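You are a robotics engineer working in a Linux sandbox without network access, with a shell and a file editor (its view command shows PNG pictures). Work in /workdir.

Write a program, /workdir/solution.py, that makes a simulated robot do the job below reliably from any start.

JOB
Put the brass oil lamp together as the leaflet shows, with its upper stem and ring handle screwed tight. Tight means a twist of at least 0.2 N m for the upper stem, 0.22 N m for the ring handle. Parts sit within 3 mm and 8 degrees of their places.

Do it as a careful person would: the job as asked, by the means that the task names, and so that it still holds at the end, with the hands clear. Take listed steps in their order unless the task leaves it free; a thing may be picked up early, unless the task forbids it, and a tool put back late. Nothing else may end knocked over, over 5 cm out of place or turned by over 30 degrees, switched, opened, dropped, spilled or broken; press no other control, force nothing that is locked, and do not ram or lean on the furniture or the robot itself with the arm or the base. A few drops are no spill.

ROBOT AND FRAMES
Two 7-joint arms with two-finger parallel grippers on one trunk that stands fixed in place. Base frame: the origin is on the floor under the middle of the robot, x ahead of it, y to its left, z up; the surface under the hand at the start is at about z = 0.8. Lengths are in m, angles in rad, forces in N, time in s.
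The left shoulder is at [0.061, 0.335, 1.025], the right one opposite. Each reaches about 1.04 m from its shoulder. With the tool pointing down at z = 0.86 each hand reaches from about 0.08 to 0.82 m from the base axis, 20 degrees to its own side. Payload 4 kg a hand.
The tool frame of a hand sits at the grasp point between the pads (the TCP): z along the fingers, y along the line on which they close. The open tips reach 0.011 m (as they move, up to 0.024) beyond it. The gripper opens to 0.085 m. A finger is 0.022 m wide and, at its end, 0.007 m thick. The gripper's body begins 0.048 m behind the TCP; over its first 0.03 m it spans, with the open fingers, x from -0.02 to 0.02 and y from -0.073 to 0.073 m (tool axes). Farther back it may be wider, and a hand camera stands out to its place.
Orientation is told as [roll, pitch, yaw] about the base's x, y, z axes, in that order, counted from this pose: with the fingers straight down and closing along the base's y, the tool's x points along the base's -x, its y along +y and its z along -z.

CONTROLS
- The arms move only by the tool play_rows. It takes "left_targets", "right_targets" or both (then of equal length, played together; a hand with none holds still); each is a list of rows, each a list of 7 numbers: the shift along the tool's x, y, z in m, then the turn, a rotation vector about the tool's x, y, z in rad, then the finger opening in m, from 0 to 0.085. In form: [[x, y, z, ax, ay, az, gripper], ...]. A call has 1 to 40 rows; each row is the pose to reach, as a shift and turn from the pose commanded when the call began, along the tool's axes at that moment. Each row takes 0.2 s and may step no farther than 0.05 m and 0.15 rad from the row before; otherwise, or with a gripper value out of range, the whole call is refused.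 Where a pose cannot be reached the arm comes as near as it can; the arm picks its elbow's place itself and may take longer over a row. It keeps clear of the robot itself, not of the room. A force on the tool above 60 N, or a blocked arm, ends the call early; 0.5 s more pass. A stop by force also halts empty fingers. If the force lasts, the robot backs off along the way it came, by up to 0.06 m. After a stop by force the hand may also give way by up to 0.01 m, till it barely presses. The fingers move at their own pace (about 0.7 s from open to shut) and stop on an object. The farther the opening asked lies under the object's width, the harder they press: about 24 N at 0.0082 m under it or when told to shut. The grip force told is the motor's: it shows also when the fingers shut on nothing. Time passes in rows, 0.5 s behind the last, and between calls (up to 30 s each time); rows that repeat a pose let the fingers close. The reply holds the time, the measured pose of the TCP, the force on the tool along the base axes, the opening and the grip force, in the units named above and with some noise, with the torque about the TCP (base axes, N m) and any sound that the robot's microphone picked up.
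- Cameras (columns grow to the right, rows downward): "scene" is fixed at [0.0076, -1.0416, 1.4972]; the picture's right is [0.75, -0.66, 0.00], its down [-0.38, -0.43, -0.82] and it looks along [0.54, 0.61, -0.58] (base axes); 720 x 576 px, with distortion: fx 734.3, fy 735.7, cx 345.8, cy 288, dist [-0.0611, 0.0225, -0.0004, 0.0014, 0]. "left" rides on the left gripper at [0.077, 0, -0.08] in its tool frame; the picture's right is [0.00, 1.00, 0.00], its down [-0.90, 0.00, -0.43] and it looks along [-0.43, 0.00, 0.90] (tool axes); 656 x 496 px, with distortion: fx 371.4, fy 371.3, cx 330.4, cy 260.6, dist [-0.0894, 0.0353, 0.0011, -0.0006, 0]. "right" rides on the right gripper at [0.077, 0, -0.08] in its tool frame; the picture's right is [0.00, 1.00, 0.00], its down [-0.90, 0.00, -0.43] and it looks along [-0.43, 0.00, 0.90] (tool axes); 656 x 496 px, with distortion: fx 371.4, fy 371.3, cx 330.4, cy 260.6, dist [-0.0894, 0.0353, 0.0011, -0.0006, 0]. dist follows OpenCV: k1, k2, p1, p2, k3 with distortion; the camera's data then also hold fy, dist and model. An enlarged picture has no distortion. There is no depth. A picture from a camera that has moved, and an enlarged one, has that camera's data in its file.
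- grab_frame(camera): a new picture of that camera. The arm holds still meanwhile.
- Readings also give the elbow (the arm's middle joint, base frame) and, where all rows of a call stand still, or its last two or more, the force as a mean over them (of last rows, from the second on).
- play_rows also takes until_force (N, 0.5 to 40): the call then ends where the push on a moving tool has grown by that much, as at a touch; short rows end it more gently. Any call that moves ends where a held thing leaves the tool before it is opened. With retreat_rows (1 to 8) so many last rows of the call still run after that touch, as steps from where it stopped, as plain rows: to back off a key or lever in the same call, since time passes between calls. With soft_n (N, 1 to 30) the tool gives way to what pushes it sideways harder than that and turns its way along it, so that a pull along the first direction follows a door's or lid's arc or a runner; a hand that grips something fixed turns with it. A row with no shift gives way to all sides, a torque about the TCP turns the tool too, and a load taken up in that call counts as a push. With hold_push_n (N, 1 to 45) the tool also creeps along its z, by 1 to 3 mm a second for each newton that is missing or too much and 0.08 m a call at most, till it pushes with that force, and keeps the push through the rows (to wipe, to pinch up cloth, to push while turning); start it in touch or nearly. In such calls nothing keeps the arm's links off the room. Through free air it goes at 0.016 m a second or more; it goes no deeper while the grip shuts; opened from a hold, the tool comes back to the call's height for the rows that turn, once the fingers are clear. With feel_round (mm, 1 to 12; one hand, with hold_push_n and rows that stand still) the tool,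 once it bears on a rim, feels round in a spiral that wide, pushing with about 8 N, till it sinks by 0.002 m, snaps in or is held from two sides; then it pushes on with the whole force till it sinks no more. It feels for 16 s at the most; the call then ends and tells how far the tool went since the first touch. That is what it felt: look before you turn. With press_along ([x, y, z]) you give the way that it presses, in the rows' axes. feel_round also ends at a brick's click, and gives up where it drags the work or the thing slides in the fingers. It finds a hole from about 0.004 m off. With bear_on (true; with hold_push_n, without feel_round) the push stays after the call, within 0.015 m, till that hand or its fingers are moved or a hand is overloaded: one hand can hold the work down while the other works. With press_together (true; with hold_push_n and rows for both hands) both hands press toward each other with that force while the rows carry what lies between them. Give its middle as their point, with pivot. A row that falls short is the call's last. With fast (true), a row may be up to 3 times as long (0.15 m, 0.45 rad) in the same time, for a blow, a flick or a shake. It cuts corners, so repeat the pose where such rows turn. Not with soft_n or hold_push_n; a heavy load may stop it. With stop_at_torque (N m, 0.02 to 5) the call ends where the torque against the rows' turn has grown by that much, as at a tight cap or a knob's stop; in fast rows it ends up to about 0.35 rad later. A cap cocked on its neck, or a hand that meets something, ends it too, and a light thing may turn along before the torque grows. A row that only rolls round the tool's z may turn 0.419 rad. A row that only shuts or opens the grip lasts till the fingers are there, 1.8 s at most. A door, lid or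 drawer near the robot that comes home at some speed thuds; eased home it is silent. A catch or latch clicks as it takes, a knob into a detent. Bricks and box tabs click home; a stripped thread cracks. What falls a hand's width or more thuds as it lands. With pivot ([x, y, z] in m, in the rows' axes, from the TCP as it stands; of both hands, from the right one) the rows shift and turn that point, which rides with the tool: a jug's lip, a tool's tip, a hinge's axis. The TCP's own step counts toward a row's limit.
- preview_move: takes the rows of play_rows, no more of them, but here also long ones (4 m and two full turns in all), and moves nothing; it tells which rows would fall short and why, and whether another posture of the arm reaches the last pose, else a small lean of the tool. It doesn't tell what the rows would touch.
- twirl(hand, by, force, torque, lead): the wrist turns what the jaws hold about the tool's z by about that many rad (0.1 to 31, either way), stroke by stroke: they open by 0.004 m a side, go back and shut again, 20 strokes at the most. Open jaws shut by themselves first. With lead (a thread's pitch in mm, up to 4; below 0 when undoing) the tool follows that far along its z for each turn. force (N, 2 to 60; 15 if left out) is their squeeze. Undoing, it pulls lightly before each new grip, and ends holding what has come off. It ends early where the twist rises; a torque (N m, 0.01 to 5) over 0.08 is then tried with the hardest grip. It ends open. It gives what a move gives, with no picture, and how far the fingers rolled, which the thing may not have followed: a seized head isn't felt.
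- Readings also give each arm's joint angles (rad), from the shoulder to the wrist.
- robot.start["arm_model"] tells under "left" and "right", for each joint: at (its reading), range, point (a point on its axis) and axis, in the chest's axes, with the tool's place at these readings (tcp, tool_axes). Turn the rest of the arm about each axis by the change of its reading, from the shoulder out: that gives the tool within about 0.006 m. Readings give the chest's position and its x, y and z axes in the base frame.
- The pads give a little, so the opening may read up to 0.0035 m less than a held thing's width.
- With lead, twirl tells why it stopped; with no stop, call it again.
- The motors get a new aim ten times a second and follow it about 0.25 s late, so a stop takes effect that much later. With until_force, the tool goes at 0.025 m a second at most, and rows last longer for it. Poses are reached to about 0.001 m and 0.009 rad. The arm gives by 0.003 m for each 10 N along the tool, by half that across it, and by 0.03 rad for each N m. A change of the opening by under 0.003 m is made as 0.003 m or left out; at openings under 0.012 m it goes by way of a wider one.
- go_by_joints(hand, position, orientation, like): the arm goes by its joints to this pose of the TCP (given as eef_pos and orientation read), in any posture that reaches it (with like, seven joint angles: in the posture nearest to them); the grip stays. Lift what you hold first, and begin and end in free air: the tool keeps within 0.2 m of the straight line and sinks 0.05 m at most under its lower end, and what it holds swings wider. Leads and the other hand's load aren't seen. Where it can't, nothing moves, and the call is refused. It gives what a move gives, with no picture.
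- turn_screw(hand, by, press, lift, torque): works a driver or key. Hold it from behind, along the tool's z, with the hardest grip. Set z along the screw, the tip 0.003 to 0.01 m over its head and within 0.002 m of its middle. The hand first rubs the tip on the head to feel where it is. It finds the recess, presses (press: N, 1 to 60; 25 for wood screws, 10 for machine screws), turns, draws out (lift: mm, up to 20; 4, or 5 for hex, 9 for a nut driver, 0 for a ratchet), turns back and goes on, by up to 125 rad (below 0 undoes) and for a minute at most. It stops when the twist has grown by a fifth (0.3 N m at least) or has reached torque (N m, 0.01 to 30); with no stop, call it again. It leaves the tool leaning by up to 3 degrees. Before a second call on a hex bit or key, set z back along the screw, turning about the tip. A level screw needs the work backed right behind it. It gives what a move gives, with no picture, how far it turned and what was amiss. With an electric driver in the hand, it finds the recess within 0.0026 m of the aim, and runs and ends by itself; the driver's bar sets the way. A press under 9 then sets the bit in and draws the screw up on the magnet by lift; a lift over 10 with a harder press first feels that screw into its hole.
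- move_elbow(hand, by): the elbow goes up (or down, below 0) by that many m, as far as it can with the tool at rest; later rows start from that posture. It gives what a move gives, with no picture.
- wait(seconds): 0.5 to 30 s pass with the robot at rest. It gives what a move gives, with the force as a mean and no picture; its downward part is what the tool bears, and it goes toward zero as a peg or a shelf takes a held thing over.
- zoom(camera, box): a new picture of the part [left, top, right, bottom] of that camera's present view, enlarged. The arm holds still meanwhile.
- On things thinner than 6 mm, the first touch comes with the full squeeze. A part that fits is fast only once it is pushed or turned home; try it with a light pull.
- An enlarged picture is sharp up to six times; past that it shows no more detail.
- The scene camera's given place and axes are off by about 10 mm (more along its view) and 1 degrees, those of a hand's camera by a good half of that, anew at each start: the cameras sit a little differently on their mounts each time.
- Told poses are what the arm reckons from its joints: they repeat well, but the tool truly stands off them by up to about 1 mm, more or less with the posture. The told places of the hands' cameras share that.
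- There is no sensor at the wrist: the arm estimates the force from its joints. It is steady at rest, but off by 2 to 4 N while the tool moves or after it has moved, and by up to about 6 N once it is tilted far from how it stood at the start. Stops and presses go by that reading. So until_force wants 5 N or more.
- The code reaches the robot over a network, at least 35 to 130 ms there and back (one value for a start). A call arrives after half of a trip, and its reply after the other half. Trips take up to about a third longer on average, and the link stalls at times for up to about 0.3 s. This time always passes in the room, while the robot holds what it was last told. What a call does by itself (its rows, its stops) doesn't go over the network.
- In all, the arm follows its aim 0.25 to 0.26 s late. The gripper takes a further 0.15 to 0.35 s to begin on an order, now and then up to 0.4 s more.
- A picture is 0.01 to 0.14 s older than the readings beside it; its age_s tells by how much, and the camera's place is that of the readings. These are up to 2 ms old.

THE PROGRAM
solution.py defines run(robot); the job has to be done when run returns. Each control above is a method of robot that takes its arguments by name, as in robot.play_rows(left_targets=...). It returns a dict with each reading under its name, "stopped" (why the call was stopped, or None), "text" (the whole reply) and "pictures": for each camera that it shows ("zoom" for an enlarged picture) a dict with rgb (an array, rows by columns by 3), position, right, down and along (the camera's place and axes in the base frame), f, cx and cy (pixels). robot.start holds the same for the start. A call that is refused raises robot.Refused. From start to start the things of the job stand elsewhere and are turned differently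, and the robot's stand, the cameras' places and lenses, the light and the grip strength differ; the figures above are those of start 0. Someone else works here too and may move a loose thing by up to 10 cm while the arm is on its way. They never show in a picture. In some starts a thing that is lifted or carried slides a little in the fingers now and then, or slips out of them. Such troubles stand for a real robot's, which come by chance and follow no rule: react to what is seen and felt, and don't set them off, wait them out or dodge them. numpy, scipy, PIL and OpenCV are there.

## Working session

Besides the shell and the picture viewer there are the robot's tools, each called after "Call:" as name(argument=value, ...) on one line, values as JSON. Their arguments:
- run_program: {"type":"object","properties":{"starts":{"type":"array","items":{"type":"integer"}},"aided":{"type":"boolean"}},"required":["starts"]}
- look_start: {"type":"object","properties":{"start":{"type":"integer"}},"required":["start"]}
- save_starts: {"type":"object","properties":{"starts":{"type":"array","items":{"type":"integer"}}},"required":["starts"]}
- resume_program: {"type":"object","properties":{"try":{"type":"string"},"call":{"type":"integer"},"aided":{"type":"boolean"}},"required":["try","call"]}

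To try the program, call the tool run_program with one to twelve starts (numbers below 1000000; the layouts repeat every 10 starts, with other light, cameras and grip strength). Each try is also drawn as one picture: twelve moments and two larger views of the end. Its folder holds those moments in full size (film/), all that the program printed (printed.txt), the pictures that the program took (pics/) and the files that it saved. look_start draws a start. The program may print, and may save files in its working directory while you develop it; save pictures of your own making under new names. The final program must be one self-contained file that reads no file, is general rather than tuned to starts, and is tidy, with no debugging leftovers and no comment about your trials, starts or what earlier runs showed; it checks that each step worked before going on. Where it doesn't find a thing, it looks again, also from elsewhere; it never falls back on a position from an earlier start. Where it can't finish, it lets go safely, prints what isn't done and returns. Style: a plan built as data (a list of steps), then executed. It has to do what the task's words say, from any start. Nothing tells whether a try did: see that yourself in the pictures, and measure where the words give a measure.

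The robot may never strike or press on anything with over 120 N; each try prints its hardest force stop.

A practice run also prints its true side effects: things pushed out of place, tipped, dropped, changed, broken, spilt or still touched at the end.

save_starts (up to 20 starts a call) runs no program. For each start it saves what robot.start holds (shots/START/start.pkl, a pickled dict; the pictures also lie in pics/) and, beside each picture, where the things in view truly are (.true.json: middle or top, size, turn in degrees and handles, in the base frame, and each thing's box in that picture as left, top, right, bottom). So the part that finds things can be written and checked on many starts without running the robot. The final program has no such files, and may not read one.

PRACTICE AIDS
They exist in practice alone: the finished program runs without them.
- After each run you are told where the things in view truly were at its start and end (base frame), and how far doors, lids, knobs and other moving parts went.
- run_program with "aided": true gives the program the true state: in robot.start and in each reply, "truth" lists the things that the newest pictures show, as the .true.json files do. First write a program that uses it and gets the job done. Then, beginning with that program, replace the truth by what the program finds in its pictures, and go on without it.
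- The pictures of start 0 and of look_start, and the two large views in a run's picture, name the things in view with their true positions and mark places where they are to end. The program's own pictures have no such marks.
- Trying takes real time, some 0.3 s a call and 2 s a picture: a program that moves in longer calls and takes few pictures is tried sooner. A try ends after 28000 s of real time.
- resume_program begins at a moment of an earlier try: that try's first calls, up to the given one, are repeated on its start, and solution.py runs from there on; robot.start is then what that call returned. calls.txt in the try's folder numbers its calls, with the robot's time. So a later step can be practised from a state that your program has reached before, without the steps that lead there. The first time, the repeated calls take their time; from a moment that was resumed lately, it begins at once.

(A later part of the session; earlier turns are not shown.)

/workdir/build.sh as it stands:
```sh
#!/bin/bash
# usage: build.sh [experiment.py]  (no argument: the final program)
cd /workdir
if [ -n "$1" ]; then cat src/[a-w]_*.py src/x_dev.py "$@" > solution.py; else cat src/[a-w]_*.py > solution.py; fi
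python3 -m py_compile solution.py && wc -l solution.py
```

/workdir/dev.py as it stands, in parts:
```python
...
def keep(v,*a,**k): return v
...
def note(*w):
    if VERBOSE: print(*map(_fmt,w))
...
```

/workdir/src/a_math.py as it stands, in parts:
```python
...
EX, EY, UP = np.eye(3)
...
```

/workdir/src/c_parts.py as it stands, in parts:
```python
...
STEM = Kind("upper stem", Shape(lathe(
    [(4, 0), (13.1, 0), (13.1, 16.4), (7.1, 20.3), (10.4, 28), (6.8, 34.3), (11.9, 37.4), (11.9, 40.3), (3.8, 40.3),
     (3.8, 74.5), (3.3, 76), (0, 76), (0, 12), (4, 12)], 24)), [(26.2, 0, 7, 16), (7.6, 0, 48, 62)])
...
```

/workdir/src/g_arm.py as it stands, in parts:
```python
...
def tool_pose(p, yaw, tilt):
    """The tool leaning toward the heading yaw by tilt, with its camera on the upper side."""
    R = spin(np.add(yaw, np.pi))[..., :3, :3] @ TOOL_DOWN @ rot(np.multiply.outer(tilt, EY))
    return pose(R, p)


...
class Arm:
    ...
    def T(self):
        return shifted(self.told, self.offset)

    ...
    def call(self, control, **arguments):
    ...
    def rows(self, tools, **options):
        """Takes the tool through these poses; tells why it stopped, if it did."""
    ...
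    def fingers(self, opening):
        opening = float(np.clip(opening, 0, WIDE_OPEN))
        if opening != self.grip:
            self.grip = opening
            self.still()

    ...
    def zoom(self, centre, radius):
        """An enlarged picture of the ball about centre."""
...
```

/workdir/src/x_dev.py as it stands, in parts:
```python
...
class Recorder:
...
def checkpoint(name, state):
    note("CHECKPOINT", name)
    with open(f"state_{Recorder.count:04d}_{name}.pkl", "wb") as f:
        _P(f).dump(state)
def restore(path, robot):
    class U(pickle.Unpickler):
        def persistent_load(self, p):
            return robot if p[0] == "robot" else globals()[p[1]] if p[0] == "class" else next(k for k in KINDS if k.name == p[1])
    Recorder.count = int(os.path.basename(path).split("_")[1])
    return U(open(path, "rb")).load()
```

```bash
cd /workdir && cat src/n_handle.py src/o_place.py src/p_steps.py src/x_dev.py; cat dev.py; cat tmp/e3.py tmp/e5.py tmp/e6.py
```

```text
# ---------------------------------------------------------------- taking and putting down

IN_HAND = (2.5 * MM, 0.4 * MM, 2.5 * MM, 0.015, 0.1, 0.015)
STANDING = (2 * MM, 2 * MM, 1 * MM, 0.003, 0.003, 0.05)


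def creep(arm, goal, pace, force):
    """Goes straight to a pose by so much a row; tells whether a touch stopped it."""
    return bool(arm.line(goal, pace, until_force=force))


def pick(bench, transfer, thing, views):
    arm, stance = transfer.arm, transfer.pick
    make_way(bench, arm.other)
    arm.fingers(stance.opening)
    travel(bench, arm, stance.q_back)
    arm.line(stance.back)
    guess = Guess(thing.kind.shape, thing.T, (3 * MM, 3 * MM, 1 * MM, 0.02, 0.02, 0.05))
    fit([guess], [close_up(arm, thing), *views], bench.bodies([thing]), (3, 2, 1.2, 0.7), [0.0] + [1 * MM] * len(views))
    change = guess.T @ inv(thing.T)
    note("pick", thing.kind.name, arm.hand, (guess.borne / guess.shown).round(2), (apply(change, thing.middle) - thing.middle) / MM,
         rotvec(change[:3, :3]) / DEG)
    thing.T, tool = guess.T, change @ stance.tool
    arm.line(change @ stance.back)
    if creep(arm, tool, 5 * MM, 12):
        raise Trouble(f"the fingers met something on the way to the {thing.kind.name}")
    arm.fingers(0)
    note("gripped", arm.gap / MM, transfer.width / MM, (arm.T - tool)[:3, 3] / MM)
    if not -4.5 * MM < arm.gap - transfer.width < 4.5 * MM:
        raise Trouble(f"the fingers missed the {thing.kind.name}")
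    arm.load, arm.hold = thing, inv(stance.tool) @ stance.part
    arm.line(shifted(arm.T, (stance.above - stance.tool)[:3, 3]), 0.008)


def let_go(arm, stance):
    """Opens the fingers and draws the hand away as it was planned."""
    arm.load = None
    arm.fingers(stance.opening)
    arm.line(shifted(arm.T, (stance.back - stance.tool)[:3, 3]), 0.012)


def set_down(bench, arm, stance):
    """Lowers the held thing till the table bears it, and lets go."""
    tool = stance.part @ inv(arm.hold)
    arm.line(shifted(tool, 5 * MM * UP), 0.008)
    touched = creep(arm, shifted(tool, -4 * MM * UP), 1 * MM, 6)
    note("set down", touched, (arm.T - tool)[:3, 3] / MM)
    let_go(arm, stance)


def showing_pose(bench, arm, tool, mouth):
    """The nearest free pose beside this one at which the held thing does not hide mouth from the hand's camera."""
    own = np.r_[apply(arm.hold, arm.load.kind.shape.cloud(3 * MM)), finger_shape(round(arm.gap / MM)).cloud(3 * MM)]
    ways = spin(np.arange(12) * np.pi / 6)[:, :3, 0]
    tools = shifted(tool, np.concatenate([[np.zeros(3)], *(ways * r for r in np.arange(0.01, 0.09, 0.006))]))
    space = Space(bench, arm)
    for T in tools:
        local = apply(inv(T), mouth) - CAMERA[:3, 3]
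        if angle_between(own - CAMERA[:3, 3], local).min() * np.linalg.norm(local) > 11 * MM:
            path = arm.chain.follow(arm.q, [T])
            if path is not None and space.room(path)[0] > 5 * MM:
                return T
    return tool


def sight(bench, arm, host, mouth):
    """Measures with both cameras how the held thing sits in the fingers and where the lamp stands."""
    thing = arm.load
    points = np.r_[apply(thing.T, thing.kind.shape.vertices), mouth + 0.012 * np.r_[np.eye(3), -np.eye(3)]]
    centre = (points.min(0) + points.max(0)) / 2
    radius = np.linalg.norm(points - centre, axis=1).max()
    views = [keep(eye.zoom(centre, radius), "sight", kind=thing.kind.name, T=thing.T, tool=arm.T, host=host.kind.name, H=host.T,
                  others=[(t.kind.name, t.T) for t in bench.things if t not in (thing, host)]) for eye in (arm, arm.other)]
    held, lamp = Guess(*thing.body, IN_HAND, arm.T), Guess(*host.body, STANDING)
    fit([held, lamp], views, [*bench.bodies([thing, host]), *fingers_in(views[0])], (4, 2.5, 1.5, 0.8, 0.5), (0.0, 1.5 * MM))
    D = inv(arm.T) @ held.T @ inv(thing.T) @ arm.T
    note("sight", thing.kind.name, (held.borne / held.shown).round(2), D[:3, 3] / MM, rotvec(D[:3, :3]) / DEG,
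         "lamp", (lamp.borne / lamp.shown).round(2), (lamp.T - host.T)[:3, 3] / MM, heading(lamp.T @ inv(host.T)) / DEG)
    arm.hold, thing.T = inv(arm.T) @ held.T, held.T
    bench.move_lamp(host, lamp.T)


# ---------------------------------------------------------------- room on the table

RING_TOP = 0.285


def lamp_spot(bench, arms):
    """A place for the foot on the bare table, near enough for a hand to come straight down on the lamp's top."""
    y, back = (g.ravel() for g in np.meshgrid(np.arange(-0.16, 0.161, 0.005), np.arange(0.075, 0.26, 0.005)))
    spots = np.c_[np.polyval(bench.edge, y) + back, y, np.full(len(y), bench.table)]
    cost = np.min([arm.chain.postures(tool_pose(spots + RING_TOP * UP, 0, 0))[1].min(1) for arm in arms.values()], 0)
    cost += 0.6 * ramp(back, 0.11, 0.075) + 2 * np.abs(y - bench.foot.T[1, 3])
    cost[bench.ground(spots, FOOT.shape.high[0] + 5 * MM) > bench.table] = np.inf
    if len(bench.clutter):
        cost += 5 * ramp(cKDTree(bench.clutter[:, :2]).query(spots[:, :2])[0], 0.2, 0.08) ** 2
    for thing in bench.things:
        if thing is not bench.foot:
            away = reach_of(thing, spots)
            cost += 0.6 * (away < FOOT_ROOM) + 0.15 * ramp(away, FOOT_ROOM + 0.03, FOOT_ROOM)
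    if np.isinf(cost.min()):
        raise Trouble("the table has no free place for the foot within reach")
    return spots[cost.argmin()]


FOOT_ROOM = 0.075


def reach_of(thing, spots):
    """How near a thing comes to each of these spots, seen from above."""
    return cKDTree(apply(thing.T, thing.kind.shape.cloud(3 * MM))[:, :2]).query(spots[..., :2])[0]


def free_spots(bench, thing, count=2):
    """Level places with room round them where a thing can be put for a while, the best first."""
    radius = thing.kind.shape.radius
    spots = np.dstack([field_points(0.015), np.zeros(field_points(0.015).shape[:2])]).reshape(-1, 3)
    spots[:, 2] = bench.ground(spots, radius + 5 * MM)
    points = np.concatenate([bench.clutter] + [apply(T, shape.cloud(6 * MM)) for shape, T in bench.bodies([thing])[len(bench.mats):]])
    room = np.minimum(cKDTree(points[:, :2]).query(spots[:, :2])[0], np.linalg.norm((spots - bench.spot)[:, :2], axis=1) - 0.09) - radius
    inside = spots[:, 0] - np.polyval(bench.edge, spots[:, 1]) - radius
    cost = 3 * ramp(room, 0.07, 0.01) ** 2 + ramp(inside, 0.08, 0.02) + 3 * np.abs(spots[:, 0] - 0.58) + np.linalg.norm(spots - thing.middle, axis=1)
    cost += 0.3 * (spots[:, 2] == bench.table)
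    cost[(room < 0.01) | (inside < 0.02) | (np.abs(spots[:, 1]) > 0.4) | (spots[:, 2] != bench.ground(spots, -radius - 5 * MM))] = np.inf
    found = []
    while len(found) < count and np.isfinite(cost.min()):
        found.append(spots[cost.argmin()])
        cost[np.linalg.norm(spots - found[-1], axis=1) < 0.1] = np.inf
    return found


def resting_poses(bench, kind, spot):
    """The poses in which a sort of part can rest at a spot, the upright ones first."""
    poses = []
    for R in resting(kind):
        T = grounded(bench, kind, R, spot)
        poses.append(pose(p=spot) @ spin(np.arange(24) * np.pi / 12) @ pose(p=-spot) @ T)
    return np.concatenate(poses)


# ---------------------------------------------------------------- the steps

def best_transfer(bench, arms, thing, goal):
    best = None
    for arm in sorted(arms.values(), key=lambda arm: -SIDE[arm.hand] * thing.middle[1]):
        best = plan_transfer(bench, arm, thing, goal, best.cost - 0.3 if best else np.inf) or best
    return best


def describe(transfer):
    def one(st):
        z = st.tool[:3, 2]
        return 'tilt %.0f az %.0f camz %.2f open %.0f c %.2f' % (np.degrees(np.arccos(-z[2])), np.degrees(np.arctan2(z[1], z[0])), st.tool[2, 0], st.opening * 1000, st.cost)
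    return transfer and '%s %.2f w%.0f | %s | %s' % (transfer.arm.hand, transfer.cost, transfer.width * 1000, one(transfer.pick), one(transfer.place))


def fetch(bench, arms, thing, goal):
    """Takes a thing and brings it above its goal."""
    transfer = best_transfer(bench, arms, thing, goal)
    note("plan", thing.kind.name, describe(transfer))
    if not transfer:
        raise Trouble(f"there is no way to take the {thing.kind.name}")
    pick(bench, transfer, thing, thing.views)
    travel(bench, transfer.arm, transfer.place.q_above)
    transfer.arm.line(transfer.place.above)
    return transfer


def set_aside(bench, arms, thing):
    poses = resting_poses(bench, thing.kind, free_spots(bench, thing)[0])
    transfer = fetch(bench, arms, thing, Goal(poses, 0.03, 0.5 * (poses[:, 2, 2] < 0.99)))
    set_down(bench, transfer.arm, transfer.place)


def stand_foot(bench, arms):
    foot = bench.foot
    bench.spot = lamp_spot(bench, arms)
    note("spot", bench.spot / MM, foot.T[:3, 3] / MM, bench.edge)
    for arm in arms.values():
        choose_rest(bench, arm, bench.spot)
    for thing in bench.things:
        if thing is not foot and reach_of(thing, bench.spot) < FOOT_ROOM:
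            set_aside(bench, arms, thing)
    transfer = fetch(bench, arms, foot, Goal(shifted(spin(np.arange(24) * np.pi / 12), bench.spot), 0.035))
    set_down(bench, transfer.arm, transfer.place)
    foot.mounted = True


def mount(bench, arms, kind, host_kind, seat, depth):
    thing = next(thing for thing in bench.things if thing.kind is kind and not thing.mounted)
    host = next(thing for thing in bench.things if thing.kind is host_kind)
    seat = np.array(seat) * MM
    depth *= MM
    yaws = look_alikes(kind)[:24] if kind is not FONT else spin(np.arange(24) * np.pi / 12)
    if kind is BAR:
        font = next(thing for thing in bench.things if thing.kind is FONT)
        yaws = spin(heading(font.T) - heading(host.T) + np.arange(4) * np.pi / 2)
    if kind in (COLLAR, RING):
        yaws = spin(np.arange(24) * np.pi / 12)
    transfer = fetch(bench, arms, thing, Goal(host.T @ pose(p=seat) @ yaws, depth + 12 * MM))
    arm, local = transfer.arm, inv(host.T) @ transfer.place.part
    sight(bench, arm, host, apply(host.T, seat + depth * UP))
    arm.line(showing_pose(bench, arm, arm.T, apply(host.T, seat + depth * UP)))
    sight(bench, arm, host, apply(host.T, seat + depth * UP))
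    part = host.T @ local
    part[:3, :3] = swing(part[:3, 2], UP) @ part[:3, :3]
    tool = part @ inv(arm.hold)
    over = shifted(tool, (depth + 4 * MM) * UP)
    arm.line(shifted(over, 8 * MM * UP), 0.01)
    arm.line(over, 2 * MM)
    note("over", (arm.T - over)[:3, 3] / MM, rotvec(arm.T[:3, :3] @ over[:3, :3].T) / DEG)
    entry = min(depth, 8 * MM)
    blocked = creep(arm, shifted(tool, (depth - entry) * UP), 1 * MM, 6)
    note("entry", blocked, (arm.T - tool)[:3, 3] / MM - (0, 0, depth / MM))
    keep(arm.other.zoom(thing.middle, 0.04), "watch")
    if blocked and (arm.T - tool)[2, 3] > depth - 3 * MM:
        arm.still(2, hold_push_n=10, feel_round=4, press_along=(-arm.T[2, :3]).tolist())
        note("felt", (arm.T - tool)[:3, 3] / MM - (0, 0, depth / MM))
        tool = shifted(tool, (arm.T - tool)[:3, 3] * (1, 1, 0))
    if (arm.T - tool)[2, 3] > 8 * MM:
        blocked = creep(arm, shifted(tool, 5 * MM * UP), 3 * MM, 10)
        note("slide", blocked, (arm.T - tool)[:3, 3] / MM)
    blocked = creep(arm, shifted(tool, -5 * MM * UP), 1 * MM, 7)
    note("seat", blocked, (arm.T - tool)[:3, 3] / MM)
    keep(arm.other.zoom(thing.middle, 0.04), "watch")
    thing.mounted = True
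    if kind in (STEM, RING):
        return transfer
    let_go(arm, transfer.place)
    thing.T = part
    for eye in (arm, arm.other):
        keep(eye.zoom(thing.middle, kind.shape.radius + 0.015), "placed", kind=kind.name, T=thing.T, others=[(t.kind.name, t.T) for t in bench.things if t is not thing])


# ================================================================ development only
import pickle, time, os, sys, glob
np.set_printoptions(precision=2, suppress=True, linewidth=200)
def keep(view, tag, **more):
    d = {k: v for k, v in view.__dict__.items() if k not in ("layers", "brass")}
    d["rgb"] = cv2.imencode(".png", view.rgb)[1]
    with open("views.pkl", "ab") as f:
        pickle.dump((tag, d, dict(more, call=Recorder.count)), f)
    return view
def _fmt(w):
    if isinstance(w, (float, np.floating)): return "%.2f" % w
    if isinstance(w, (list, tuple)): return "(" + " ".join(map(_fmt, w)) + ")"
    return str(w)
def note(*words):
    with open("log.txt", "a") as f:
        print("#", Recorder.count, "cpu%.0f" % time.process_time(), *map(_fmt, words), file=f)
class Recorder:
    count = 0
    def __init__(self, robot):
        self.robot, self.Refused, self.start = robot, robot.Refused, robot.start
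    def __getattr__(self, control):
        def call(**a):
            hand = a.get("hand") or a.get("camera") or ("left" if "left_targets" in a else "right")
            rows = a.get(hand + "_targets")
            opts = {k: (np.round(v, 3).tolist() if not isinstance(v, str) else v) for k, v in a.items() if "targets" not in k and k not in ("hand", "camera", "like", "orientation")}
            what = f"{control} {hand[0]} " + (f"n{len(rows)} {np.array(rows[-1]) * (1000, 1000, 1000, 57.3, 57.3, 57.3, 1000)} " if rows else "") + str(opts or "")
            try:
                r = getattr(self.robot, control)(**a)
            except self.robot.Refused as e:
                print("R", what, "REFUSED", e, file=open("log.txt", "a")); raise
            Recorder.count += 1
            with open("log.txt", "a") as f:
                if hand + "_eef_pos" in r:
                    g = lambda n: np.array(r[f"{hand}_{n}"])
                    print(Recorder.count, "t%.0f" % r["time"], what, "->", g("eef_pos") * 1000, "F", g("force").round(1), "M", g("moment"), "gap %.1f/%.0f" % (g("finger_gap") * 1000, g("finger_force")), (r["stopped"] or "").replace("the force on the tool changed by as much as was asked", "TOUCH").replace("; the commanded pose now lies on the row's line, as far along as the tool got", ""), file=f)
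                    known = ("time:", "left_", "right_", "chest", "truth", "left joints allow", "right joints allow", "stopped in row")
                    rest = [l for l in r["text"].split("\n") if l.strip() and not l.startswith(known)]
                    if rest: print("    TEXT", " | ".join(rest)[:600], file=f)
                else:
                    print(Recorder.count, what, file=f)
            return r
        return call
class _P(pickle.Pickler):
    def persistent_id(self, o):
        if isinstance(o, Kind): return ("kind", o.name)
        if isinstance(o, Recorder): return ("robot",)
        if isinstance(o, type) and o.__module__ == Kind.__module__: return ("class", o.__name__)
    def reducer_override(self, o):
        if type(o).__module__ == Kind.__module__ and not isinstance(o, type) and not callable(o):
            return (object.__new__, (type(o),), {k: v for k, v in o.__dict__.items() if k not in ("layers", "brass", "pictures")})
        return NotImplemented
def checkpoint(name, state):
    note("CHECKPOINT", name)
    with open(f"state_{Recorder.count:04d}_{name}.pkl", "wb") as f:
        _P(f).dump(state)
def restore(path, robot):
    class U(pickle.Unpickler):
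        def persistent_load(self, p):
            return robot if p[0] == "robot" else globals()[p[1]] if p[0] == "class" else next(k for k in KINDS if k.name == p[1])
    Recorder.count = int(os.path.basename(path).split("_")[1])
    return U(open(path, "rb")).load()
"""dev helpers: loads src modules into one namespace"""
import glob,os,sys,pickle,time,json
sys.path.insert(0,'/workdir')
for _f in sorted(glob.glob('/workdir/src/[a-x]_*.py')):
    exec(compile(open(_f).read(),_f,'exec'),globals())
def keep(v,*a,**k): return v
VERBOSE=True
def note(*w):
    if VERBOSE: print(*map(_fmt,w))
from mont import mont
from lg import load
def overlay(v,bodies,others=(),crop=None,up=1,gamma=0.75,flip=False,col=None):
    im=(255*(v.rgb/255.)**gamma).astype(np.uint8)
    if up!=1: im=cv2.resize(im,None,fx=up,fy=up,interpolation=cv2.INTER_CUBIC)
    allp=[]
    for i,(s,T) in enumerate(bodies):
        at,n,l,o=visible_edges(v,s,T,[*others,*[b for j,b in enumerate(bodies) if j!=i],*fingers_in(v)],most=3000)
        uv=(v.project(at)[0]+.5)*up-.5; allp.append(uv)
        for p,k,nn in zip(uv,o,n):
            t=np.array([nn[1],-nn[0]])*1.5
            cv2.line(im,tuple(((p-t)*16).astype(int).tolist()),tuple(((p+t)*16).astype(int).tolist()),col or ((255,0,255) if k else (0,255,255)),1,cv2.LINE_AA,4)
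    if crop is not None and len(np.concatenate(allp)):
        P=np.concatenate(allp);a=np.maximum(P.min(0)-crop,0).astype(int);b=(P.max(0)+crop).astype(int);im=im[a[1]:b[1],a[0]:b[0]]
    return np.ascontiguousarray(im[::-1,::-1] if flip else im)
def views(run,name='views.pkl'):
    out=[];f=open(f'/workdir/runs/{run}/{name}','rb')
    while True:
        try: tag,d,more=pickle.load(f)
        except EOFError: return out
        v=View.__new__(View);v.__dict__.update(d);v.rgb=cv2.imdecode(d['rgb'],1);v._layers=None;v.tag=tag;v.more=more;out.append(v)
KIND={k.name:k for k in KINDS}
def truth(start):
    d={}
    for c in ('scene','left','right'):
        for t in json.load(open(f'/workdir/shots/{start%10}/pics/000_{c}.true.json'))['things']: d[(t['name'],tuple(t['centre']))]=t
    return [t for t in d.values() if t['name'] in KIND]
def truth_thing(t):
    k=KIND[t['name']];R=rot(UP*t['yaw']*DEG)
    return Thing(k,pose(R,np.array(t['centre'])-R@k.shape.middle))
def state(run,name):
    f=sorted(glob.glob(f'/workdir/runs/{run}/state_*_{name}.pkl'))[0]
    return restore(f,None)
def survey_views(run):
    b,arms=state(run,'survey')[:2]
    for a in arms.values(): a.gain=np.ones(3,np.float32)
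    V=[arms[v.hand].correct(v) for v in views(run) if v.tag=='survey']
    for a in arms.values(): balance(a,V[::2],b.table)
    return b,arms,[arms[v.hand].correct(v) for v in V]
SURVEYS=['011_start10','011_start11','011_start12','011_start13','010_start4','010_start5','011_start16','011_start17','012_start18','012_start19']
def start_of(run): return int(run.split('start')[1])
CLOSE=['013_start2%d'%i for i in range(5)]+['014_start2%d'%i for i in range(5,10)]
def run(robot):
    robot = Recorder(robot)
    readings = dict(robot.start)
    arms = {h: Arm(robot, h, readings) for h in HANDS}
    readings.pop("pictures")
    arms["left"].other, arms["right"].other = arms["right"], arms["left"]
    bench = Bench()
    survey(bench, arms)
    note([(t.kind.name, t.middle / MM, np.degrees(np.arccos(t.T[2, 2]))) for t in bench.things])
    checkpoint("survey", (bench, arms))
    stand_foot(bench, arms)
    checkpoint("foot", (bench, arms))
    for kind, host, seat, depth in ((BALUSTER, FOOT, (0, 0, 28), 144), (PAN, FOOT, (0, 0, 66), 106), (BEAD, FOOT, (0, 0, 82), 90), (FONT, FOOT, (0, 0, 100), 72),
                                    (WICK, FONT, (58, 0, 28), 12), (WICK, FONT, (-58, 0, 28), 12), (WICK, FONT, (0, 58, 28), 12), (WICK, FONT, (0, -58, 28), 12), (LID, FOOT, (0, 0, 140), 32)):
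        mount(bench, arms, kind, host, seat, depth)
        checkpoint(kind.name.split()[-1], (bench, arms))
def run(robot):
    robot = Recorder(robot)
    bench, arms = restore("/workdir/runs/015_start34/state_0414_lid.pkl", robot)
    transfer = mount(bench, arms, STEM, FOOT, (0, 0, 160), 12)
    arm = transfer.arm; stem = arm.load
    checkpoint("stemheld", (bench, arms, transfer))
    note("stem z", (stem.T - bench.foot.T)[:3, 3] / MM)
    let_go(arm, transfer.place)
    for eye in (arm, arm.other):
        keep(eye.zoom(stem.middle, 0.06), "placed", kind=STEM.name, T=stem.T)
    robot.wait(seconds=2)
    keep(arm.other.zoom(stem.middle, 0.06), "placed", kind=STEM.name, T=stem.T)
    checkpoint("stemfree", (bench, arms))
def run(robot):
    robot = Recorder(robot)
    bench, arms = restore("/workdir/runs/016_start34/state_0446_stemfree.pkl", robot)
    stem = next(t for t in bench.things if t.kind is STEM)
    stem.T = pose(stem.T[:3, :3], bench.foot.T[:3, 3] + 0.165 * UP)
    arm = arms["right"]
    at = stem.T[:3, 3] + (9 * MM + fingertip(0.026)) * UP
    tools = tool_pose(np.tile(at, (24, 1)), np.arange(24) * np.pi / 12, np.zeros(24))
    q, cost = arm.chain.postures(shifted(tools, 0.075 * UP))
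    cost = cost + np.abs(q[..., 6])
    k = np.unravel_index(cost.argmin(), cost.shape)
    tool = tools[k[0]]
    q = arm.chain.follow(q[k], [shifted(tool, 0.075 * UP)])[-1]
    note("q", q, cost.min())
    arm.fingers(0.044)
    travel(bench, arm, q)
    arm.line(shifted(tool, 0.075 * UP))
    views = [keep(eye.zoom(stem.middle, 0.05), "close", kind=STEM.name, T=stem.T) for eye in (arm, arm.other)]
    g = Guess(*stem.body, (2 * MM, 2 * MM, 2 * MM, 0.03, 0.03, 0.001))
    fit([g], views, bench.bodies([stem]), (4, 2.5, 1.5, 0.8, 0.5), (0.0, 1.5 * MM))
    note("stem", g.borne / g.shown, (g.T - stem.T)[:3, 3] / MM, g.T[:3, 2] / DEG)
    tool = shifted(tool, (g.T - stem.T)[:3, 3]); stem.T = g.T
    creep(arm, tool, 5 * MM, 10)
    note("at", (arm.T - tool)[:3, 3] / MM)
    keep(arm.other.zoom(stem.middle, 0.05), "watch")
    checkpoint("around", (bench, arms))
    for _ in range(7):
        r = arm.call("twirl", hand=arm.hand, by=6.28, force=15, torque=0.3, lead=1.25)
        note("twirl", arm.q[6], (arm.T - tool)[:3, 3] / MM)
        keep(arm.other.zoom(stem.middle - 0.025 * UP, 0.05), "watch")
        if r["stopped"]:
            break
    checkpoint("twirled", (bench, arms))
```

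View /workdir/start0/pics/000_scene.png

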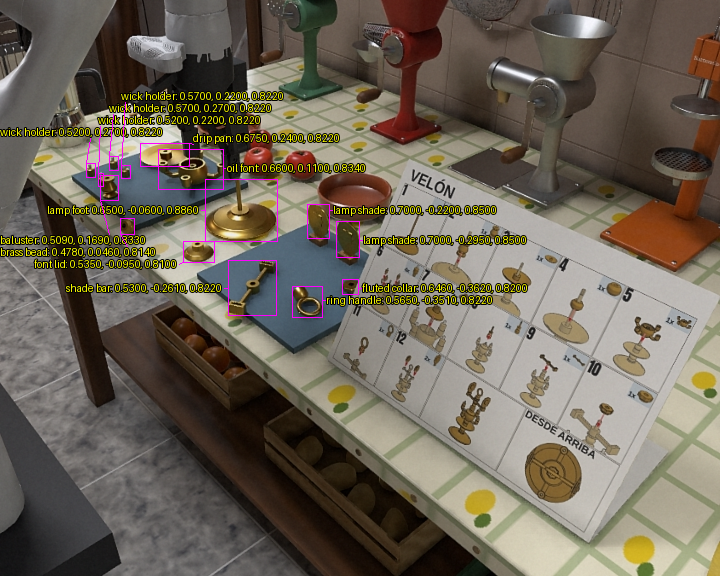

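View /workdir/runs/019_start34/film.png

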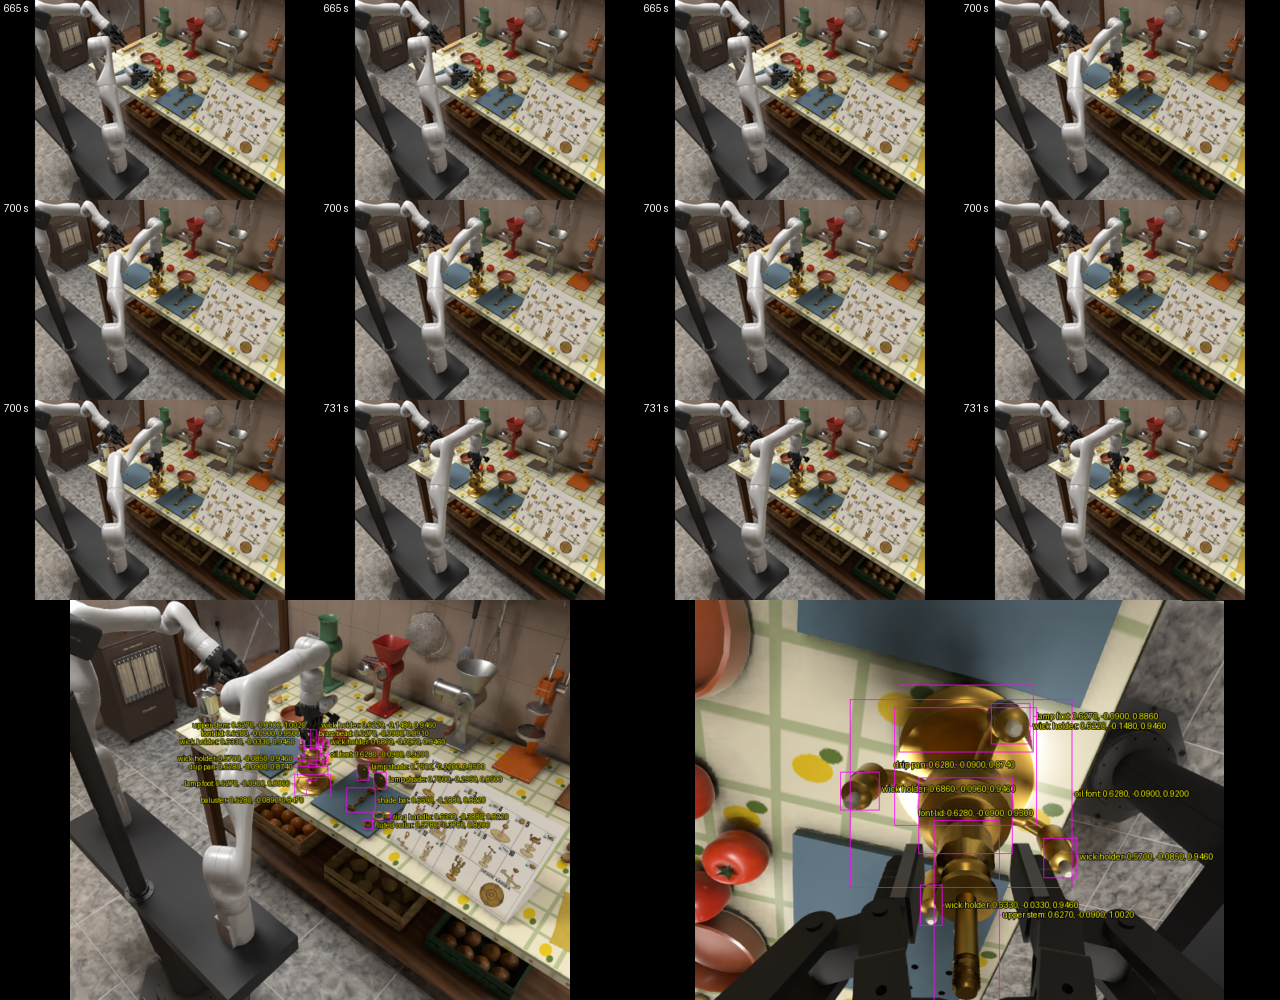

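```bash
cd /workdir && cut -c1-420 runs/018_start34/log.txt | tail -32; cat tmp/fake.py tmp/v.py truths.py mont.py
```

```text
450 t675 go_by_joints r {'position': [0.762, -0.167, 1.285]} -> [ 761.9 -167.1 1284.4] F [-0.2  1.8  2. ] M [ 0.02 -0.03 -0.68] gap 43.9/0 
451 t677 play_rows r n7 [-160.62  -67.77   41.99    3.4   -34.24  -17.35   44.  ]  -> [ 703.1  -65.  1150.2] F [-0.1  0.3  0.3] M [ 0.15 -0.03 -0.2 ] gap 43.9/0 
452 t680 go_by_joints r {'position': [0.625, -0.089, 1.074]} -> [ 625.5  -88.7 1073.9] F [-0.5 -1.   0.1] M [ 0.37 -0.19  0.1 ] gap 43.9/0 
453 t680 play_rows r n1 [-0.94  0.41 -0.08  0.11 -0.    0.23 44.  ]  -> [ 624.9  -89.3 1073.7] F [ 1.4  0.  -0.6] M [0.15 0.13 0.14] gap 43.9/0 
454 zoom r {'box': [196, 161, 468, 367]}
455 zoom l {'box': [260, 153, 393, 255]}
# 455 cpu3 stem [0.77 0.78] [ 1.54 -1.65  0.21] [ 0.15  0.22 57.3 ]
456 t684 play_rows r n15 [ 0.55  2.24 74.51  0.11  0.11 -0.29 44.  ] {'until_force': 10} -> [626.7 -91.2 998.7] F [0.6 0.8 1.1] M [ 0.04 -0.04  0.17] gap 43.9/0 
# 456 cpu3 at [ 0.26 -0.03 -0.5 ]
457 zoom l {'box': [261, 155, 394, 255]}
# 457 cpu4 CHECKPOINT around
458 t717 twirl r {'by': 6.28, 'force': 15, 'torque': 0.3, 'lead': 1.25} -> [626.8 -89.6 998.4] F [-0.1  0.   0.8] M [ 0.04 -0.14 -0.03] gap 38.9/0 
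    TEXT fingers rolled: 6.283 | strokes: 4
# 458 cpu4 twirl 0.05 [ 0.36  1.57 -0.8 ]
459 zoom l {'box': [262, 133, 393, 232]}
460 t750 twirl r {'by': 6.28, 'force': 15, 'torque': 0.3, 'lead': 1.25} -> [627.  -89.6 997.8] F [-0.1  1.8 -0.1] M [-0.11 -0.09  0.02] gap 38.9/0 
    TEXT fingers rolled: 6.283 | strokes: 4
# 460 cpu4 twirl 0.08 [ 0.56  1.57 -1.4 ]
461 zoom l {'box': [262, 133, 393, 232]}
462 t773 twirl r {'by': 6.28, 'force': 15, 'torque': 0.3, 'lead': 1.25} -> [627.  -89.6 996.5] F [-0.7  0.   1.2] M [ 0.13 -0.19  0.02] gap 38.9/0 
    TEXT fingers rolled: 6.283 | strokes: 3
# 462 cpu4 twirl -2.83 [ 0.56  1.57 -2.7 ]
463 zoom l {'box': [262, 133, 393, 232]}
464 t805 twirl r {'by': 6.28, 'force': 15, 'torque': 0.3, 'lead': 1.25} -> [627.4 -89.2 996.1] F [-0.6 -0.3 -1.2] M [ 0.19 -0.22  0.06] gap 38.9/0 
    TEXT fingers rolled: 6.283 | strokes: 3
# 464 cpu4 twirl -2.81 [ 0.96  1.97 -3.1 ]
465 zoom l {'box': [262, 133, 393, 232]}
466 t827 twirl r {'by': 6.28, 'force': 15, 'torque': 0.3, 'lead': 1.25} -> [627.1 -89.4 996.1] F [ 0.3 -1.   0.7] M [ 0.17 -0.09 -0.02] gap 39.2/0 the twist at the wrist rose to the torque asked for
    TEXT fingers rolled: 0.035 | strokes: 2 | stopped: the twist at the wrist rose to the torque asked for
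# 466 cpu4 twirl -0.18 [ 0.66  1.77 -3.1 ]
467 zoom l {'box': [262, 133, 393, 232]}
# 467 cpu4 CHECKPOINT twirled
"""kinematic stand-in for the robot: moves are exact, pictures blank"""
from dev import *
class FakeRobot:
    class Refused(Exception): pass
    def __init__(self,arms):
        self.arms=arms;self.n=0;self.pics=0;self.trace=[]
        for a in arms.values(): a.robot=self
    def put(self,a,q,gap=None):
        T=a.chain.forward(q[None])[0][0];h=a.hand;self.n+=1;self.trace.append((h,q))
        r={h+'_joint angles':q,h+'_eef_pos':T[:3,3],h+'_orientation':Rotation.from_matrix(T[:3,:3]@TOOL_DOWN).as_euler('xyz'),'stopped':None,'text':''}
        if gap is not None: r[h+'_finger_gap']=gap
        return r
    def play_rows(self,**k):
        h='left' if 'left_targets' in k else 'right';a=self.arms[h];R=np.array(k[h+'_targets'])
        T=a.chain.forward(a.q[None])[0][0]@pose(rot(R[:,3:6]),R[:,:3]);p=a.chain.follow(a.q,T)
        if p is None: print('FAKE falls short');p=[a.q]
        return self.put(a,p[-1],R[-1,6])
    def go_by_joints(self,hand,position,orientation,like): return self.put(self.arms[hand],np.array(like))
    def zoom(self,camera,box):
        a=self.arms[camera];C=a.told@CAMERA;self.pics+=1
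        return {'pictures':{'zoom':dict(f=1000,cx=328,cy=248,rgb=np.zeros((496,656,3),np.uint8),right=C[:3,0],down=C[:3,1],along=C[:3,2],position=C[:3,3])}}
"""montage of kept views: run tag(s) first_call last_call [cols] [scale]"""
from dev import *
run,tags,a,b=sys.argv[1:5];cols=int(sys.argv[5]) if sys.argv[5:] else 4;sc=float(sys.argv[6]) if sys.argv[6:] else .55
ims=[]
for v in views(run):
    if v.tag in tags.split(',') and int(a)<=v.more['call']<=int(b):
        m=v.more;bodies=[(KIND[m['kind']].shape,m['T'])] if 'kind' in m and os.environ.get('O') else []
        if 'host' in m and bodies: bodies.append((KIND[m['host']].shape,m['H']))
        im=overlay(v,bodies,[(KIND[n].shape,T) for n,T in m.get('others',[])],flip=v.T[2,1]>0)
        cv2.putText(im,'%d %s %s'%(m['call'],v.tag,v.hand[0]),(5,30),0,1,(255,0,0),2);ims.append(im)
mont(ims,'tmp/o.png',cols,sc)
import json,glob,pickle,sys
for s in sys.argv[1:]:
    d={}
    for c in ('scene','left','right'):
        j=json.load(open(f'shots/{s}/pics/000_{c}.true.json'))
        if s=='0' and c=='left': print(str(j)[:700])
        T=j if isinstance(j,list) else j.get('things',j)
        for t in T: d[(t['name'],tuple(t['centre']))]=t
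    st=pickle.load(open(f'shots/{s}/start.pkl','rb'))
    print('START',s,st['left_eef_pos'],st['right_eef_pos'],st['chest position'],st['pictures']['scene']['position'])
    for k in sorted(d):
        t=d[k];print('   %-14s'%t['name'],t['centre'],'yaw',t['yaw'],'tilt',t['tilt'],t['foot_top_z'])
import sys
from PIL import Image
def mont(files,out,cols,scale=1.0):
    ims=[Image.open(f).convert('RGB') if isinstance(f,str) else Image.fromarray(f) for f in files]
    w=max(i.width for i in ims);h=max(i.height for i in ims)
    w=int(w*scale);h=int(h*scale)
    rows=(len(ims)+cols-1)//cols
    M=Image.new('RGB',(w*cols,h*rows))
    for k,i in enumerate(ims):
        if scale!=1: i=i.resize((int(i.width*scale),int(i.height*scale)),Image.LANCZOS)
        M.paste(i,((k%cols)*w,(k//cols)*h))
    M.save(out)
if __name__=='__main__':
    mont(sys.argv[4:],sys.argv[1],int(sys.argv[2]),float(sys.argv[3]))
```

```bash
cd /workdir
cat > tmp/e8.py <<'E'
def run(robot):
    robot = Recorder(robot)
    bench, arms = restore("/workdir/runs/018_start34/state_0457_around.pkl", robot)
    stem = next(t for t in bench.things if t.kind is STEM)
    arm = arms["right"]
    axis = arm.T[:3, 3].copy()
    def roll(by, step=0.14, lead=0.0, **o):
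        n = int(np.ceil(abs(by) / step))
        share = np.arange(1, n + 1) / n
        yaw = np.arctan2(arm.T[1, 0], arm.T[0, 0])
        s = arm.rows(tool_pose(axis - np.outer(share * lead * by / 6.283, UP), yaw - by * share, np.zeros(n)), **o)
        axis[2] -= lead * by / 6.283
        return s
    roll(arm.q[6] - 1.57)
    for k in range(9):
        arm.fingers(0)
        q = arm.q[6]
        s = roll(3.14, 0.14, 0.002 if k < 5 else 0, stop_at_torque=0.25)
        note("rolled", q - arm.q[6], s)
        arm.call("wait", seconds=0.5)
        arm.fingers(0.04)
        keep(arm.other.zoom(stem.middle - 0.035 * UP, 0.05), "watch")
        if s: break
        roll(-3.14)
    checkpoint("snug", (bench, arms))
    for step in (0.03, 0.03, 0.06):
        arm.fingers(0)
        for _ in range(5):
            roll(step); note("q7", arm.q[6] * 57.3)
        arm.call("wait", seconds=0.5)
        arm.fingers(0.04)
        keep(arm.other.zoom(stem.middle - 0.035 * UP, 0.08), "watch")
    arm.fingers(0)
    roll(0.6, 0.03, stop_at_torque=0.35)
    arm.fingers(0.04)
    keep(arm.other.zoom(stem.middle - 0.035 * UP, 0.08), "watch")
E
./build.sh tmp/e8.py
```

```text
2036 solution.py
```

Call:
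resume_program(try="018_start34", call=457)

```text
start 34: the program ran to its end; ended at 792 s after 61 calls; force stops 0; side effects: none; picture: runs/020_start34/film.png
truly, at the start (base frame, m): lamp foot middle [0.699, -0.064, 0.886], turned -92.0 degrees; baluster middle [0.544, 0.227, 0.833], turned -55.0 degrees; drip pan middle [0.725, 0.24, 0.822], turned -90.0 degrees; brass bead middle [0.554, 0.136, 0.823], turned -3.0 degrees; oil font middle [0.71, 0.11, 0.834], turned -45.0 degrees; wick holder middle [0.57, 0.27, 0.822], turned -90.0 degrees; wick holder middle [0.564, 0.31, 0.818], turned -158.0 degrees; wick holder middle [0.62, 0.27, 0.822], turned -90.0 degrees; wick holder middle [0.62, 0.22, 0.822], turned -90.0 degrees; font lid middle [0.585, -0.205, 0.824], turned -90.0 degrees; shade bar middle [0.659, -0.288, 0.822], turned -178.0 degrees; fluted collar middle [0.578, -0.378, 0.82], turned -52.0 degrees; lamp shade middle [0.75, -0.22, 0.85], turned 0.0 degrees; lamp shade middle [0.75, -0.295, 0.85], turned 0.0 degrees; upper stem middle [0.785, -0.186, 0.826], turned -169.0 degrees; ring handle middle [0.639, -0.388, 0.822], turned -136.0 degrees
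truly, at the end (base frame, m): lamp foot middle [0.629, -0.091, 0.886], turned -90.0 degrees; baluster middle [0.629, -0.09, 0.847], turned 159.0 degrees; drip pan middle [0.629, -0.091, 0.874], turned 174.0 degrees; brass bead middle [0.629, -0.091, 0.891], turned 8.0 degrees; oil font middle [0.629, -0.091, 0.92], turned -8.0 degrees; wick holder middle [0.629, -0.061, 0.877], turned -145.0 degrees; wick holder middle [0.508, -0.007, 0.808], turned -35.0 degrees; wick holder middle [0.645, -0.032, 0.952], turned -88.0 degrees; wick holder middle [0.632, -0.178, 0.822], turned -171.0 degrees; font lid middle [0.629, -0.091, 0.95], turned -82.0 degrees; shade bar middle [0.659, -0.288, 0.822], turned -178.0 degrees; fluted collar middle [0.578, -0.378, 0.82], turned -52.0 degrees; lamp shade middle [0.75, -0.22, 0.85], turned 0.0 degrees; lamp shade middle [0.75, -0.295, 0.85], turned 0.0 degrees; upper stem middle [0.629, -0.091, 1.0], turned -166.0 degrees; ring handle middle [0.639, -0.388, 0.822], turned -136.0 degrees
```

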